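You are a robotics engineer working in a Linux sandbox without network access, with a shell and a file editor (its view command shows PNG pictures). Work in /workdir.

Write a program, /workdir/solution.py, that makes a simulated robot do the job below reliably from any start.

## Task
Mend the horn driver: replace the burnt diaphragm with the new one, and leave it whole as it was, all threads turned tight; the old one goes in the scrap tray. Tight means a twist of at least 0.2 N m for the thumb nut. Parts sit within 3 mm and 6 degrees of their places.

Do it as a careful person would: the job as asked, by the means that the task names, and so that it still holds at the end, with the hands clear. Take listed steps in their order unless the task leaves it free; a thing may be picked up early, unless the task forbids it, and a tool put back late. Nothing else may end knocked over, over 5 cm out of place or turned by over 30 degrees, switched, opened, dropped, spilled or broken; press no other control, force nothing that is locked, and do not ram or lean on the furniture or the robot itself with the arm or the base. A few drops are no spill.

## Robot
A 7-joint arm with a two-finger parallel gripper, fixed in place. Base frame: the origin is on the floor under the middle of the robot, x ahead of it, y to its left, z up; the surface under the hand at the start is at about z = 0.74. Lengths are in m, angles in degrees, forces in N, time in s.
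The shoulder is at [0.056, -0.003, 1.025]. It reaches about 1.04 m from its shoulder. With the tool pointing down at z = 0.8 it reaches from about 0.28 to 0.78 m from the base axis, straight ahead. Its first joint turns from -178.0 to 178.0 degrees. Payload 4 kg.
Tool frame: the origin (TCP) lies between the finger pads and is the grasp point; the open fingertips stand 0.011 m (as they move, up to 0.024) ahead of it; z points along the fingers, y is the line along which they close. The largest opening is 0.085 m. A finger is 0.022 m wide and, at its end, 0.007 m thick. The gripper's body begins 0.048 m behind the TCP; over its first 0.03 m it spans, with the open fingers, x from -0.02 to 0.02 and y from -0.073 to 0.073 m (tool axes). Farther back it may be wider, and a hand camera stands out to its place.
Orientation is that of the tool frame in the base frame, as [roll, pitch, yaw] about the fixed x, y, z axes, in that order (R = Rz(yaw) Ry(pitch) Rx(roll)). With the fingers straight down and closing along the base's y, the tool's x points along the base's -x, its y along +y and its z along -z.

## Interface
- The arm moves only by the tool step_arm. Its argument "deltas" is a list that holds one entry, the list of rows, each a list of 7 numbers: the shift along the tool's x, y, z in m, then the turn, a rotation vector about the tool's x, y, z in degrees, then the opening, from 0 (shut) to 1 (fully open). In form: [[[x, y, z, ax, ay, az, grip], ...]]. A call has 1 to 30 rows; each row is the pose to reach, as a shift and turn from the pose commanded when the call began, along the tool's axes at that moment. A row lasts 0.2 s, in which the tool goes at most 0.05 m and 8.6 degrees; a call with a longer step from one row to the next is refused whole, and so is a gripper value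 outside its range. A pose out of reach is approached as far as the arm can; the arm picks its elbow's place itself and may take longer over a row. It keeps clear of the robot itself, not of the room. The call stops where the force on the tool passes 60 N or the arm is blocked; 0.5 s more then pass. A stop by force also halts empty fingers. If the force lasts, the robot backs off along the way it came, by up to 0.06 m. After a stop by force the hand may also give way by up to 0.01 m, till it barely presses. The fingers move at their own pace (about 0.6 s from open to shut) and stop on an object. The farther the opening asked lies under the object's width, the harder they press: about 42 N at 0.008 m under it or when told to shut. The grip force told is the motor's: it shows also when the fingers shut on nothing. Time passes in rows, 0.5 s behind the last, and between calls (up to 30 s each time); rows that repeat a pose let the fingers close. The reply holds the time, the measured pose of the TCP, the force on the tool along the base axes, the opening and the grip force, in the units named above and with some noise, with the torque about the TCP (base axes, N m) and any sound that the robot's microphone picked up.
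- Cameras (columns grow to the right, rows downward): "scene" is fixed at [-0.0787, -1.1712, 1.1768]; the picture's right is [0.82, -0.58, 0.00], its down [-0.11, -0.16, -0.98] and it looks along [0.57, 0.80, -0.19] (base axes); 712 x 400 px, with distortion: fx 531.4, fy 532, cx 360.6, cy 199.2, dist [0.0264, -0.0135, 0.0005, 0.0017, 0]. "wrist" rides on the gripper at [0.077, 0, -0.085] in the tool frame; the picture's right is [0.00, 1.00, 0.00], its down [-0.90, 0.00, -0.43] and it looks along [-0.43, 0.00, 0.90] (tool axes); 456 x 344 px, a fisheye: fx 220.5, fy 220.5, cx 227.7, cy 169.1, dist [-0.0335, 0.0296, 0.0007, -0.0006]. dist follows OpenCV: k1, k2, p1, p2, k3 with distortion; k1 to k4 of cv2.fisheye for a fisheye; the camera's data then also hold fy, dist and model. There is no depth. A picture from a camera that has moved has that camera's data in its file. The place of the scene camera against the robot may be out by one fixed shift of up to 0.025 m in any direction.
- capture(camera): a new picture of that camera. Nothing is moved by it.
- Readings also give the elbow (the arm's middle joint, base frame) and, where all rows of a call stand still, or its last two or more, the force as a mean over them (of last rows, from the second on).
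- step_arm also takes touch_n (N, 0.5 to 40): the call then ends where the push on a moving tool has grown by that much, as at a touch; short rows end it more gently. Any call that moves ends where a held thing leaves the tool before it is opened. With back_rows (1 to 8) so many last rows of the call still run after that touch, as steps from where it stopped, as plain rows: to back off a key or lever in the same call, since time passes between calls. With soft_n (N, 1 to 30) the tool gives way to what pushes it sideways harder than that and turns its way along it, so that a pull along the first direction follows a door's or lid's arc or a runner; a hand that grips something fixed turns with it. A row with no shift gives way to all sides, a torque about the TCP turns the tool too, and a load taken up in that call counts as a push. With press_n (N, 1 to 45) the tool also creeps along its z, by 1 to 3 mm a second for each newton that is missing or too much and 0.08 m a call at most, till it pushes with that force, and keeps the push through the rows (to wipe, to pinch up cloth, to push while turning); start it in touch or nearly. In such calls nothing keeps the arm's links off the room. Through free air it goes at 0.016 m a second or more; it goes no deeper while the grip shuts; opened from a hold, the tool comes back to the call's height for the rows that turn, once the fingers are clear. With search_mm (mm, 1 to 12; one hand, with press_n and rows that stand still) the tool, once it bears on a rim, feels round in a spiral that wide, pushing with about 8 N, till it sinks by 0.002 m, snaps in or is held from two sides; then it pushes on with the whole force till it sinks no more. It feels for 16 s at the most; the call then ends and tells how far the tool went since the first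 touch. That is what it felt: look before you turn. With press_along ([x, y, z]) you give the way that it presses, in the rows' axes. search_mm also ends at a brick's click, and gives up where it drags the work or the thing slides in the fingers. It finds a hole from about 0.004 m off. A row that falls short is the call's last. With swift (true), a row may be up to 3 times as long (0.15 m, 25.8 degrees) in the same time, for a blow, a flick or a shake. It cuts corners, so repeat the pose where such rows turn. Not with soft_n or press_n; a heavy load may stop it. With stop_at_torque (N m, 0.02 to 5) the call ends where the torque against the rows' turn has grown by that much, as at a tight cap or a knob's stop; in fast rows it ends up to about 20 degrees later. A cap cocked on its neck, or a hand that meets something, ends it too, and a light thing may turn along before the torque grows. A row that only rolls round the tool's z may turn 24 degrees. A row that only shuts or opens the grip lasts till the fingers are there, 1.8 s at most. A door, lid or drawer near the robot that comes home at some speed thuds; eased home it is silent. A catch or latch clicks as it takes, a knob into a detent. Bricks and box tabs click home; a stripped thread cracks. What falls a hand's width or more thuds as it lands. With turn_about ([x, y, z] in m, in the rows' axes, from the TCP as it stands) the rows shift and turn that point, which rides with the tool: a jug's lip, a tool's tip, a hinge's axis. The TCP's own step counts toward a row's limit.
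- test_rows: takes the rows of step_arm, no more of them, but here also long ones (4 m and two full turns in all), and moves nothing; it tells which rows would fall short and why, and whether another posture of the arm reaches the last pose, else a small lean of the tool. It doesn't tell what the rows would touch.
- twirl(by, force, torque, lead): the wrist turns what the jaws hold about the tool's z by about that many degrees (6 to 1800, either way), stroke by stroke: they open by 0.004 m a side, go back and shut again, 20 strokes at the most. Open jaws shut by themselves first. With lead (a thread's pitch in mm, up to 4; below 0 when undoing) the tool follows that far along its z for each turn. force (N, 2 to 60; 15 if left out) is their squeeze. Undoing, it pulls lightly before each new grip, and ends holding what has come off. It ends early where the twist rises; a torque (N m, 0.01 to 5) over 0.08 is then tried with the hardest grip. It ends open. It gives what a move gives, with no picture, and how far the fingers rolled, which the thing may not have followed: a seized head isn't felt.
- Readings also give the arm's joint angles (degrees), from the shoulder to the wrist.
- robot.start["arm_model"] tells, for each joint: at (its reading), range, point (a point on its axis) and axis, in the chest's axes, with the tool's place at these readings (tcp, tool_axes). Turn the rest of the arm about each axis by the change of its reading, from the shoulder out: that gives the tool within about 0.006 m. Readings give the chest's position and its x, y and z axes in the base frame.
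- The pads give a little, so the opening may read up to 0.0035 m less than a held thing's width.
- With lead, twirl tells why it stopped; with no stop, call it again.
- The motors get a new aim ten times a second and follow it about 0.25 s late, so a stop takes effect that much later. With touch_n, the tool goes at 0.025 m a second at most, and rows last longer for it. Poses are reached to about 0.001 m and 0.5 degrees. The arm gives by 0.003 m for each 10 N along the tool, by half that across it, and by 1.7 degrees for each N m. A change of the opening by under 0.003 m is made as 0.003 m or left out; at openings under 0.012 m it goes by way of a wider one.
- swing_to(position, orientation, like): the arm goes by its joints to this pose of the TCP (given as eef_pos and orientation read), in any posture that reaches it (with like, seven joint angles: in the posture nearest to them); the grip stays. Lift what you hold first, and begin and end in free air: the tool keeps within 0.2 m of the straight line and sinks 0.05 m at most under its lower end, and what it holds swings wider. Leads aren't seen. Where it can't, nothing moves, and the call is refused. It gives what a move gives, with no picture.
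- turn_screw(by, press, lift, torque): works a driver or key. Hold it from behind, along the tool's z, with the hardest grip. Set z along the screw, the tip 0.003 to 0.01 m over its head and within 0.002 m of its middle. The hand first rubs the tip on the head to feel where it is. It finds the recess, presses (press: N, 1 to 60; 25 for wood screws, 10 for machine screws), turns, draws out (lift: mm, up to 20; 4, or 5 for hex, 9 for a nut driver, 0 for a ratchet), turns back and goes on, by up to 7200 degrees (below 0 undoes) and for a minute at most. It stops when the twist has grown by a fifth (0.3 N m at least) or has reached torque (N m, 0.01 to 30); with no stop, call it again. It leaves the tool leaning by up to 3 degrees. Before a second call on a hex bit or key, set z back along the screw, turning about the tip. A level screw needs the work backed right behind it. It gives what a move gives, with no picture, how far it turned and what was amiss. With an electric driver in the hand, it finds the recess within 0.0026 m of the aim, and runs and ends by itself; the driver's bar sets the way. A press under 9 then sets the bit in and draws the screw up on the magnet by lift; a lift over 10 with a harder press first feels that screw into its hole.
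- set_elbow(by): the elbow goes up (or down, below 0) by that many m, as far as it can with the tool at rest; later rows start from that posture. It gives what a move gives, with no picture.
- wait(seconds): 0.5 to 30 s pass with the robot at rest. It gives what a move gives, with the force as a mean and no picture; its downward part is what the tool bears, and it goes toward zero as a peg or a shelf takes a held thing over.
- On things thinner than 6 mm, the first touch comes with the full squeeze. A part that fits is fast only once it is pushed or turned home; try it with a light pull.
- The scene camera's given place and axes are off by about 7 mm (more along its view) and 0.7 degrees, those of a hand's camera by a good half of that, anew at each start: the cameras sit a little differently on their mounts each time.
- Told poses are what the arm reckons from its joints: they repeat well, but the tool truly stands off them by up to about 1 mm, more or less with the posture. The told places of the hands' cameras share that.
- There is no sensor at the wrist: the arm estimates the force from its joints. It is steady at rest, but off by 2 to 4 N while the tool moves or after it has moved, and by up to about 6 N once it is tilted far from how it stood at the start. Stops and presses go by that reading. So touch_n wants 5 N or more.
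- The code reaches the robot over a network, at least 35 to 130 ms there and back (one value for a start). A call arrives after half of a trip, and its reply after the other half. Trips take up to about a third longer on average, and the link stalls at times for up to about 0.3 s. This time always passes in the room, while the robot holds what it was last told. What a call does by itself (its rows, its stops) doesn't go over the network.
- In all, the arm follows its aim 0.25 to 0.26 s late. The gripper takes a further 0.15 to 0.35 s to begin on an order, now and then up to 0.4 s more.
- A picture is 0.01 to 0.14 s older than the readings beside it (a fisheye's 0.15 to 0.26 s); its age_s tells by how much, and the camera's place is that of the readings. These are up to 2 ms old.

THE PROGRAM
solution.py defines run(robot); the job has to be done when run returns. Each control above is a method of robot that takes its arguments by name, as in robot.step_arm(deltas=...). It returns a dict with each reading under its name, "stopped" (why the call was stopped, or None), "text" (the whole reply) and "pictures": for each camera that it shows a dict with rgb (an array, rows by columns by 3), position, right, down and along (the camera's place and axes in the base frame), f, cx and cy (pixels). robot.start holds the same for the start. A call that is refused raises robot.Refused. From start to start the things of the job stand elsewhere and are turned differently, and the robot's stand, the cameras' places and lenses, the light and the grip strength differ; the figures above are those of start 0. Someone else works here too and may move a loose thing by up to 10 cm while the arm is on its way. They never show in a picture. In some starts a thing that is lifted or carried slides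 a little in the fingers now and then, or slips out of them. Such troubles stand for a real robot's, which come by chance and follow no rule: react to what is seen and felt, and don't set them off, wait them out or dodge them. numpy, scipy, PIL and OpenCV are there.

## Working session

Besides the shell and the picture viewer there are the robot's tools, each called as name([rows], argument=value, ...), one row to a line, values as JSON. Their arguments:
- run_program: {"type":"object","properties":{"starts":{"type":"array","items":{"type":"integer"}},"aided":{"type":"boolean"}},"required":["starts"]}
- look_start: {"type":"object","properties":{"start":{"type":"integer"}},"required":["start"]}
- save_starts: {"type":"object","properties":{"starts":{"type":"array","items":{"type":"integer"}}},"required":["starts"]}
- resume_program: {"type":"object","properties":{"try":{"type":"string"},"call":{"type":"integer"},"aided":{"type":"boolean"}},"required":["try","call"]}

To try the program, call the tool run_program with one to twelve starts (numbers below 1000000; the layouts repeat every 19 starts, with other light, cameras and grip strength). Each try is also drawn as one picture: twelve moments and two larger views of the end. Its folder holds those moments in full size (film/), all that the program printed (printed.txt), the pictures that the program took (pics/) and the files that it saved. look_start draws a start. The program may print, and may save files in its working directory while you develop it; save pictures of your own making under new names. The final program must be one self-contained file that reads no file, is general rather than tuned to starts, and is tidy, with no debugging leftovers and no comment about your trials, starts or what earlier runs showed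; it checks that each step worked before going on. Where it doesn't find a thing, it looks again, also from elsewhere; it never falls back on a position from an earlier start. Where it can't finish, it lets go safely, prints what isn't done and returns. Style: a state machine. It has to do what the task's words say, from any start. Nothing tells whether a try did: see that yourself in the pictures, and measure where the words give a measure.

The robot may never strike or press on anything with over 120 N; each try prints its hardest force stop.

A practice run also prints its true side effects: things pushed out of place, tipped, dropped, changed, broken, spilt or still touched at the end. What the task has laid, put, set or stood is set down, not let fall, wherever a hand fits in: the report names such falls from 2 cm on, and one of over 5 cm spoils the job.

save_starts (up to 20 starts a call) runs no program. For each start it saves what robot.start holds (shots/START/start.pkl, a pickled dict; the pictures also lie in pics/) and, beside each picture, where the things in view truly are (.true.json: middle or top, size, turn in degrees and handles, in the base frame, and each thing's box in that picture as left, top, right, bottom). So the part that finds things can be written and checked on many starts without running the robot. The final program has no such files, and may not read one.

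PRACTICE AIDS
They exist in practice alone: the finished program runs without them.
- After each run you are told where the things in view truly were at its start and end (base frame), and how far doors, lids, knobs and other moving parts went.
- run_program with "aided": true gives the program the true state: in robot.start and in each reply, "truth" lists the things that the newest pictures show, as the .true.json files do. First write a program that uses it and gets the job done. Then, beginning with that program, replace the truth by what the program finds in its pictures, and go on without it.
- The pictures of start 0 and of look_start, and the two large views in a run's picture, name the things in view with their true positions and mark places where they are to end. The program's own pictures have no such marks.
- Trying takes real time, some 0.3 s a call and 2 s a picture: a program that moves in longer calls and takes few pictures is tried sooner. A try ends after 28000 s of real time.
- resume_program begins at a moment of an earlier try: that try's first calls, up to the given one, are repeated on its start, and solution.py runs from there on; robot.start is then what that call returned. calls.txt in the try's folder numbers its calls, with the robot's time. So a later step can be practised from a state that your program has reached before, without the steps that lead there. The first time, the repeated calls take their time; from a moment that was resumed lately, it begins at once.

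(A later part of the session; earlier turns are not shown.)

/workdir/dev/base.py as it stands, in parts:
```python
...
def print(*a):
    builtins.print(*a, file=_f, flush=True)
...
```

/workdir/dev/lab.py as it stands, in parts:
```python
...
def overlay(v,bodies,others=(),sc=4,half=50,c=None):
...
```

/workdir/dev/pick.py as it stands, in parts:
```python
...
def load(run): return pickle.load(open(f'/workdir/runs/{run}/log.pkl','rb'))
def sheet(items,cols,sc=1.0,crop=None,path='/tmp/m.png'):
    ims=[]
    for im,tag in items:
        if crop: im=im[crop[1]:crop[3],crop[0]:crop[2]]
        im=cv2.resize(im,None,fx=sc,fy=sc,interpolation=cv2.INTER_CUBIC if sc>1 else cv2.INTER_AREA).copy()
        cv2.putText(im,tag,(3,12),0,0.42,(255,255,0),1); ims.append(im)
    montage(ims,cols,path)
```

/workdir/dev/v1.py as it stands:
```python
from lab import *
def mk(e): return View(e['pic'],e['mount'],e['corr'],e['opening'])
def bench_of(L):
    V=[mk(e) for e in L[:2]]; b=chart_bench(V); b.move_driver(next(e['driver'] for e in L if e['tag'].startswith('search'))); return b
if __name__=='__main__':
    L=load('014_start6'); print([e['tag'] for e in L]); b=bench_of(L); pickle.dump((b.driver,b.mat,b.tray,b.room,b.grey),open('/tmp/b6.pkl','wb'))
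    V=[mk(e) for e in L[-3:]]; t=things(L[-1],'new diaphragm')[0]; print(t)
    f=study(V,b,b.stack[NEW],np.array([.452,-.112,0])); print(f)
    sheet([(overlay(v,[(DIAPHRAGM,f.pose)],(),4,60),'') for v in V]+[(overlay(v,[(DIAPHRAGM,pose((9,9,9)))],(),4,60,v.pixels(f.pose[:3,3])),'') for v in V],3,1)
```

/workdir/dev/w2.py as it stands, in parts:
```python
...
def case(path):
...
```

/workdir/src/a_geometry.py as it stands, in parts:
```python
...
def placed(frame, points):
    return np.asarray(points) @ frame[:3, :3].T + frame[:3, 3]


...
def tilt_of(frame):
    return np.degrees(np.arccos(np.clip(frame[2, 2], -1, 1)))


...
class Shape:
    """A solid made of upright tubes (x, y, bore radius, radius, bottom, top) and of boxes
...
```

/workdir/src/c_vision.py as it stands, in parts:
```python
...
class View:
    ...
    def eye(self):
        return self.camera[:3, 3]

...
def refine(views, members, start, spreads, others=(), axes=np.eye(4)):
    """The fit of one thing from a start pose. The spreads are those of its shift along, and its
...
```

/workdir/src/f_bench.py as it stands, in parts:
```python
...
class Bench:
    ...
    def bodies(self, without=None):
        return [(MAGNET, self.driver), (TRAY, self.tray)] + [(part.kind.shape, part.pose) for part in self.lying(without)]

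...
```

View /tmp/m.png

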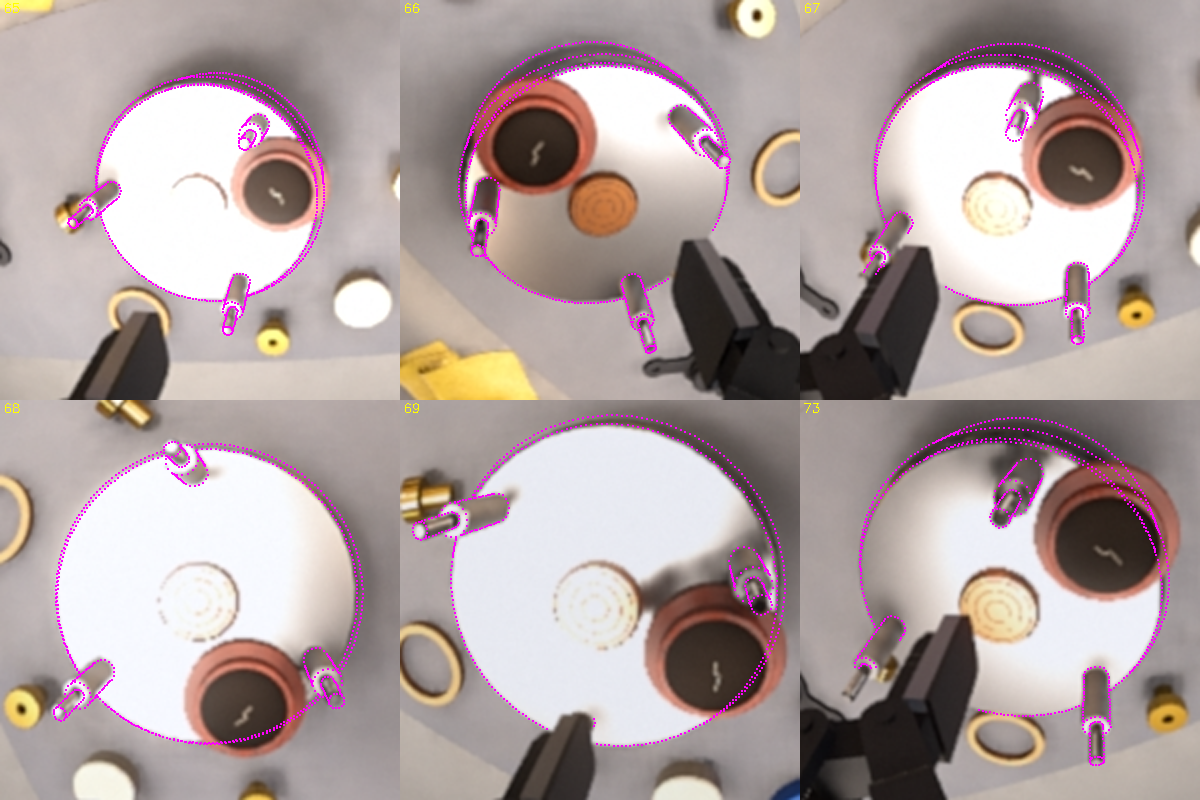

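```bash
cd /workdir; cat > dev/a.py <<'EOF'
from v1 import *
L=load('016_start50'); V=[]
for i in (66,67,69,70,73,91,92,93):
    e=L[i]; V.append((mk(e),e['driver']))
for r in (17.5,18,18.5,19,19.5):
    print(r,[round(np.mean([refine([v],[(Shape([(0,0,0,r,0,h)]),np.eye(4))],d,(.4,.4,.01,.01,.01,.01)).support for v,d in V]),2) for h in (2,3,4,5,6,7,8)])
EOF
python dev/a.py; cat /tmp/w3_?.txt | grep -v "^015" | cut -c1-150
```

```text
17.5 [np.float64(0.44), np.float64(0.41), np.float64(0.4), np.float64(0.4), np.float64(0.47), np.float64(0.51), np.float64(0.52)]
18 [np.float64(0.47), np.float64(0.45), np.float64(0.43), np.float64(0.43), np.float64(0.45), np.float64(0.47), np.float64(0.49)]
18.5 [np.float64(0.44), np.float64(0.43), np.float64(0.46), np.float64(0.46), np.float64(0.45), np.float64(0.44), np.float64(0.42)]
19 [np.float64(0.37), np.float64(0.39), np.float64(0.41), np.float64(0.42), np.float64(0.4), np.float64(0.37), np.float64(0.32)]
19.5 [np.float64(0.27), np.float64(0.29), np.float64(0.31), np.float64(0.31), np.float64(0.31), np.float64(0.28), np.float64(0.23)]
016_46_110 burnt di 23 old 0.66 sup 0.66 vis 1.00 col 0.99 gap -0.22 pen 0.00 err [1. 1.] start [ 2. -8.] 1.46 3+3s
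016_46_140 clamp ri 180 old 0.76 sup 0.76 vis 1.00 col 0.87 gap 0.86 pen 0.00 err [2. 1.] start [2. 0.] 1.76 2+3s
016_46_16 thumb nu 0 old 0.76 sup 0.78 vis 1.00 col 0.59 gap -0.80 pen 0.00 err [2. 4.] start [ 3. 15.] 1.24 3+3s
016_46_188 thumb nu 0 old 0.8 sup 0.81 vis 1.00 col 0.87 gap 0.25 pen 0.00 err [0. 2.] start [1. 0.] 1.56 3+3s
016_46_38 felt dam None old 0.14 sup 0.64 vis 0.66 col 0.06 gap -1.46 pen 0.00 err None start None 0.73 2+4s
016_46_45 felt dam None old 0.18 sup 0.63 vis 0.70 col 0.00 gap -1.29 pen 0.00 err None start None 0.73 2+3s
016_46_55 felt dam None old 0.2 sup 0.25 vis 1.00 col 0.13 gap 1.70 pen 0.00 err None start None 0.25 2+2s
016_46_62 felt dam None old 0.03 sup 0.37 vis 1.00 col 0.84 gap -9.50 pen 0.18 err None start None 0.34 2+3s
016_46_69 felt dam None old 0.03 sup 0.25 vis 0.92 col 0.00 gap -4.70 pen 0.03 err None start None 0.23 2+2s
016_46_76 felt dam None old 0.2 sup 0.50 vis 0.71 col 0.02 gap -2.67 pen 0.15 err None start None 0.66 2+3s
016_48_29 back cov 5 old 0.62 sup 0.62 vis 1.00 col 0.98 gap 0.28 pen 0.00 err [0. 1.] start [ 0. -5.] 1.14 18+6s
016_48_54 cork gas 0 old 0.66 sup 0.67 vis 0.76 col 0.06 gap -0.60 pen 0.00 err [2. 1.] start [2. 0.] 0.97 3+3s
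016_46_10 new diap 0 old 0.61 sup 0.63 vis 1.00 col 1.00 gap 0.72 pen 0.00 err [1. 0.] start [0. 0.] 1.52 3+2s
016_46_128 cork gas 0 old 0.75 sup 0.78 vis 1.00 col 0.99 gap -0.92 pen 0.00 err [1. 0.] start [1. 0.] 1.88 2+2s
016_46_152 felt dam 180 old 0.64 sup 0.65 vis 1.00 col 0.71 gap -0.66 pen 0.00 err [1. 1.] start [0. 0.] 1.35 2+2s
016_46_169 thumb nu 72 old 0.68 sup 0.68 vis 1.00 col 0.90 gap 1.13 pen 0.00 err [ 1. -1.] start [0. 3.] 0.50 3+2s
016_46_26 thumb nu 0 old 0.79 sup 0.78 vis 1.00 col 0.71 gap -0.33 pen 0.00 err [1. 3.] start [0. 0.] 1.46 3+2s
016_46_41 felt dam 90 old 0.49 sup 0.58 vis 1.00 col 0.46 gap 0.26 pen 0.00 err [ 0. -1.] start [ 48. -90.] 0.46 2+2s
016_46_48 felt dam 90 old 0.2 sup 0.33 vis 1.00 col 0.07 gap 4.13 pen 0.00 err [ 46. -79.] start [ 46. -90.] 0.50 2+1s
016_46_59 felt dam None old 0.21 sup 0.52 vis 0.73 col 0.01 gap -4.51 pen 0.15 err None start None 0.37 2+3s
016_46_66 felt dam None old 0.16 sup 0.31 vis 1.00 col 0.29 gap 6.92 pen 0.00 err None start None 0.32 2+5s
016_46_73 felt dam None old 0.1 sup 0.31 vis 1.00 col 0.35 gap -3.11 pen 0.06 err None start None 0.31 1+1s
016_48_10 new diap None old 0.64 sup 0.29 vis 0.90 col 0.00 gap -3.65 pen 0.03 err None start None 0.27 5+6s
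016_48_51 cork gas None old 0.22 sup 0.24 vis 1.00 col 0.06 gap -5.98 pen 0.16 err None start None 0.16 2+2s
016_48_63 burnt di 0 old 0.65 sup 0.66 vis 0.88 col 0.93 gap -1.70 pen 0.02 err [2. 2.] start [2. 0.] 1.72 4+3s
016_49_10 new diap 0 old 0.54 sup 0.57 vis 1.00 col 0.98 gap 0.67 pen 0.00 err [2. 2.] start [1. 0.] 1.45 3+5s
016_49_105 felt dam 24 old 0.36 sup 0.51 vis 0.97 col 0.33 gap -1.41 pen 0.00 err [ 1. -1.] start [1. 6.] 0.76 2+3s
016_49_112 felt dam None old 0.17 sup 0.31 vis 1.00 col 0.09 gap -4.15 pen 0.04 err None start None 0.28 2+2s
016_49_126 felt dam None old 0.15 sup 0.22 vis 0.95 col 0.58 gap -1.88 pen 0.02 err None start None 0.32 2+3s
016_49_133 felt dam None old 0.17 sup 0.28 vis 1.00 col 0.33 gap -1.12 pen 0.00 err None start None 0.30 2+3s
```

```bash
sleep 560; cat /tmp/w3_?.txt | wc -l
```

```text
178
```

```bash
cd /workdir; cat > dev/w4.py <<'EOF'
import pickle,numpy as np,collections
R={**pickle.load(open('/tmp/w3_0.pkl','rb')),**pickle.load(open('/tmp/w3_1.pkl','rb'))}
good=lambda e: e is not None and e[0]<4.5 and abs(e[1])<7
G=collections.defaultdict(list)
for k,r in sorted(R.items()):
    p=r['rec'][0]; line=f"{k[:-4]} {r['name'][:8]} {r['t'] and r['t']['tilt']} old {r['old']} "+' '.join(f'{q} {p[q]:.2f}' for q in ('sup','vis','col','gap','pen'))
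    if r['t'] and not good(p['err']): print('MISS',line,np.round(p['err']),[i for i,x in enumerate(r['rec'][1:]) if good(x['err'])])
    elif r['t']:
        G[r['name']].append([p[q] for q in ('sup','vis','col','gap','pen')])
        if p['col']<.45 or p['sup']<.52 or p['pen']>.05: print('weak',line)
    elif p['sup']>.33: print('FALSE',line)
for n,a in G.items(): a=np.array(a); print(n,len(a),a.min(0).round(2),np.median(a,0).round(2),a.max(0).round(2))
EOF
python dev/w4.py
```

```text
weak 015_44_72 felt dam 0 old 0.69 sup 0.69 vis 1.00 col 0.67 gap -1.96 pen 0.07
FALSE 016_46_38 felt dam None old 0.14 sup 0.64 vis 0.66 col 0.06 gap -1.46 pen 0.00
FALSE 016_46_45 felt dam None old 0.18 sup 0.63 vis 0.70 col 0.00 gap -1.29 pen 0.00
MISS 016_46_48 felt dam 90 old 0.2 sup 0.33 vis 1.00 col 0.07 gap 4.13 pen 0.00 [ 46. -79.] []
FALSE 016_46_59 felt dam None old 0.21 sup 0.52 vis 0.73 col 0.01 gap -4.51 pen 0.15
FALSE 016_46_62 felt dam None old 0.03 sup 0.37 vis 1.00 col 0.84 gap -9.50 pen 0.18
FALSE 016_46_76 felt dam None old 0.2 sup 0.50 vis 0.71 col 0.02 gap -2.67 pen 0.15
weak 016_48_54 cork gas 0 old 0.66 sup 0.67 vis 0.76 col 0.06 gap -0.60 pen 0.00
MISS 016_49_102 felt dam 24 old 0.19 sup 0.37 vis 0.93 col 0.33 gap -1.83 pen 0.01 [ 8. -7.] [4, 9]
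weak 016_49_105 felt dam 24 old 0.36 sup 0.51 vis 0.97 col 0.33 gap -1.41 pen 0.00
FALSE 016_49_109 felt dam None old 0.17 sup 0.39 vis 0.86 col 0.31 gap -2.42 pen 0.01
FALSE 016_49_175 felt dam None old 0.14 sup 0.37 vis 1.00 col 0.11 gap -8.04 pen 0.17
FALSE 016_49_206 back cov None old 0.19 sup 0.35 vis 1.00 col 0.40 gap -4.13 pen 0.01
weak 016_49_41 back cov 0 old 0.65 sup 0.43 vis 1.00 col 0.71 gap -1.25 pen 0.00
MISS 016_50_115 felt dam 21 old 0.18 sup 0.43 vis 0.83 col 0.27 gap -2.57 pen 0.02 [ 6. -1.] []
weak 016_50_118 felt dam 21 old 0.31 sup 0.59 vis 0.85 col 0.33 gap -1.73 pen 0.01
FALSE 016_50_132 felt dam None old 0.28 sup 0.34 vis 1.00 col 0.00 gap -4.72 pen 0.05
FALSE 016_50_139 felt dam None old 0.18 sup 0.35 vis 1.00 col 0.12 gap -6.18 pen 0.09
FALSE 016_50_146 felt dam None old 0.11 sup 0.38 vis 1.00 col 0.14 gap 6.28 pen 0.00
FALSE 016_50_181 felt dam None old 0.22 sup 0.48 vis 0.83 col 0.00 gap -1.68 pen 0.02
weak 016_50_19 thumb nu 0 old 0.78 sup 0.78 vis 1.00 col 0.67 gap -1.82 pen 0.06
FALSE 016_51_108 felt dam None old 0.16 sup 0.53 vis 0.48 col 0.00 gap -2.29 pen 0.06
FALSE 016_51_111 felt dam None old 0.21 sup 0.42 vis 1.00 col 0.34 gap -10.31 pen 0.27
weak 016_51_115 felt dam 0 old 0.15 sup 0.64 vis 0.99 col 0.44 gap -0.70 pen 0.00
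FALSE 016_51_118 felt dam None old 0.15 sup 0.36 vis 1.00 col 0.41 gap -9.91 pen 0.19
FALSE 016_51_122 felt dam None old 0.46 sup 0.36 vis 1.00 col 0.06 gap 0.34 pen 0.00
FALSE 016_51_132 felt dam None old 0.15 sup 0.34 vis 1.00 col 0.56 gap -0.75 pen 0.00
weak 016_51_136 felt dam 0 old 0.22 sup 0.66 vis 0.98 col 0.18 gap -0.81 pen 0.00
FALSE 016_51_143 felt dam None old 0.2 sup 0.59 vis 0.99 col 0.38 gap -0.36 pen 0.00
FALSE 016_51_150 felt dam None old 0.15 sup 0.35 vis 1.00 col 0.00 gap -2.07 pen 0.02
FALSE 016_51_160 felt dam None old 0.15 sup 0.38 vis 1.00 col 0.22 gap 1.70 pen 0.00
FALSE 016_51_38 felt dam None old 0.26 sup 0.65 vis 0.98 col 0.53 gap -0.70 pen 0.00
FALSE 016_51_76 felt dam None old 0.15 sup 0.35 vis 1.00 col 0.20 gap -22.12 pen 0.45
MISS 016_53_16 thumb nu 0 old 0.72 sup 0.76 vis 1.00 col 0.68 gap -0.54 pen 0.00 [2. 8.] [0, 4, 5, 6, 8, 9, 10]
weak 016_56_101 felt dam 0 old 0.69 sup 0.72 vis 1.00 col 0.69 gap -2.05 pen 0.06
MISS 016_56_141 thumb nu 90 old 0.61 sup 0.39 vis 1.00 col 0.71 gap 0.77 pen 0.00 [ 8. 51.] []
MISS 016_56_171 thumb nu 0 old 0.76 sup 0.78 vis 1.00 col 0.68 gap -0.59 pen 0.00 [2. 7.] [0, 1, 4, 5, 7, 8, 10]
weak 016_57_22 thumb nu 0 old 0.7 sup 0.74 vis 1.00 col 0.43 gap 0.06 pen 0.00
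weak 016_58_112 felt dam 0 old 0.76 sup 0.79 vis 1.00 col 0.80 gap -2.02 pen 0.06
weak 016_58_86 cork gas 180 old 0.82 sup 0.82 vis 1.00 col 1.00 gap -2.28 pen 0.25
weak 016_58_90 cork gas 180 old 0.83 sup 0.83 vis 1.00 col 1.00 gap -1.85 pen 0.10
weak 016_61_101 new diap 43 old 0.41 sup 0.51 vis 0.96 col 0.89 gap -1.19 pen 0.00
weak 016_61_106 new diap 43 old 0.41 sup 0.51 vis 0.97 col 0.91 gap -1.01 pen 0.00
weak 016_61_192 felt dam 0 old 0.54 sup 0.55 vis 0.84 col 0.45 gap -1.59 pen 0.01
weak 016_61_57 cork gas 0 old 0.6 sup 0.61 vis 1.00 col 0.93 gap -1.94 pen 0.07
MISS 016_63_128 back cov 68 old 0.18 sup 0.31 vis 0.98 col 0.70 gap -3.56 pen 0.00 [ 0. -9.] [0]
weak 016_63_34 back cov 0 old 0.63 sup 0.40 vis 1.00 col 0.64 gap 1.40 pen 0.00
FALSE 016_63_53 cork gas None old 0.14 sup 0.41 vis 1.00 col 0.04 gap 4.49 pen 0.00
MISS 016_63_78 new diap 58 old 0.51 sup 0.32 vis 0.98 col 0.69 gap -0.63 pen 0.00 [ 6. 16.] [3]
MISS 016_71_125 thumb nu 0 old 0.81 sup 0.81 vis 1.00 col 0.70 gap -1.64 pen 0.01 [1. 7.] [0, 2, 4, 5, 6, 7, 8, 9, 11]
FALSE 016_71_139 thumb nu None old 0.27 sup 0.37 vis 1.00 col 1.00 gap 0.10 pen 0.00
FALSE 016_71_24 thumb nu None old 0.29 sup 0.33 vis 1.00 col 1.00 gap -3.99 pen 0.08
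new diaphragm 31 [ 0.51  0.96  0.8  -1.19  0.  ] [ 0.62  1.    0.99 -0.16  0.  ] [0.73 1.   1.   2.39 0.  ]
thumb nut 29 [ 0.56  0.94  0.43 -2.36  0.  ] [ 0.7   1.    0.75 -0.11  0.  ] [0.82 1.   0.98 1.53 0.06]
felt damper 15 [ 0.51  0.84  0.18 -2.05  0.  ] [ 0.66  0.99  0.6  -1.41  0.  ] [0.79 1.   0.8  0.26 0.07]
back cover 13 [ 0.4   0.97  0.64 -2.37  0.  ] [ 0.61  1.    0.91 -0.12  0.  ] [0.71 1.   0.99 1.4  0.  ]
burnt diaphragm 9 [ 0.6   0.88  0.63 -2.    0.  ] [ 0.66  1.    0.94 -0.65  0.  ] [0.74 1.   0.99 0.4  0.04]
cork gasket 10 [ 0.61  0.76  0.06 -2.28  0.  ] [ 0.78  1.    0.99 -0.76  0.  ] [0.83 1.   1.   0.25 0.25]
clamp ring 9 [ 0.55  0.99  0.71 -1.56  0.  ] [ 0.76  1.    0.87 -0.56  0.  ] [0.79 1.   0.95 0.86 0.03]
```

```bash
cd /workdir; cat > dev/w5.py <<'EOF'
from w2 import *
R={**pickle.load(open('/tmp/w3_0.pkl','rb')),**pickle.load(open('/tmp/w3_1.pkl','rb'))}
ims=[]
for k in sys.argv[1:]:
    c,V,b,part,hint,t=case(f'/workdir/bm/{k}.pkl'); p=R[k+'.pkl']['rec'][0]
    print(k,placed(p['pose'],part.kind.middle),tilt_of(p['pose']),[(u['centre'],u['tilt']) for u in c['now'][:1]],b.driver[:3,3])
    for v in V: ims.append((overlay(v,[(part.kind.shape,p['pose'])],b.bodies(part),2,50),k))
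sheet(ims,6,1)
EOF
python dev/w5.py 016_46_38 016_46_48 016_49_102 016_50_115 016_51_38 016_51_143 016_51_136 016_51_108 016_56_141 016_63_78
```

```text
016_46_38 [0.5  0.24 0.83] 1.9115136702827267 [([0.452, 0.042, 0.77], 90)] [0.5  0.24 0.8 ]
016_46_48 [ 0.46 -0.    0.78] 10.666000611893441 [([0.452, 0.042, 0.77], 90)] [0.5  0.24 0.8 ]
016_49_102 [0.62 0.09 0.84] 16.52953130210354 [([0.617, 0.092, 0.846], 24)] [0.62 0.1  0.8 ]
016_50_115 [0.63 0.02 0.84] 19.825769900374627 [([0.629, 0.026, 0.844], 21)] [0.63 0.03 0.8 ]
016_51_38 [0.58 0.17 0.85] 1.7648062383740248 [([0.576, 0.169, 0.848], 0)] [0.58 0.2  0.8 ]
016_51_143 [0.58 0.17 0.85] 5.820904492765429 [([0.576, 0.169, 0.848], 0)] [0.58 0.2  0.8 ]
016_51_136 [0.58 0.17 0.85] 0.3393359582797676 [([0.576, 0.169, 0.848], 0)] [0.58 0.2  0.8 ]
016_51_108 [0.58 0.2  0.82] 15.898637550930804 [([0.576, 0.169, 0.848], 0)] [0.58 0.2  0.8 ]
016_56_141 [0.49 0.11 0.77] 140.90092465383103 [([0.583, 0.02, 0.762], 0)] [0.62 0.15 0.8 ]
016_63_78 [0.59 0.02 0.84] 73.91220976405035 [([0.588, 0.025, 0.841], 58)] [0.64 0.07 0.8 ]
```

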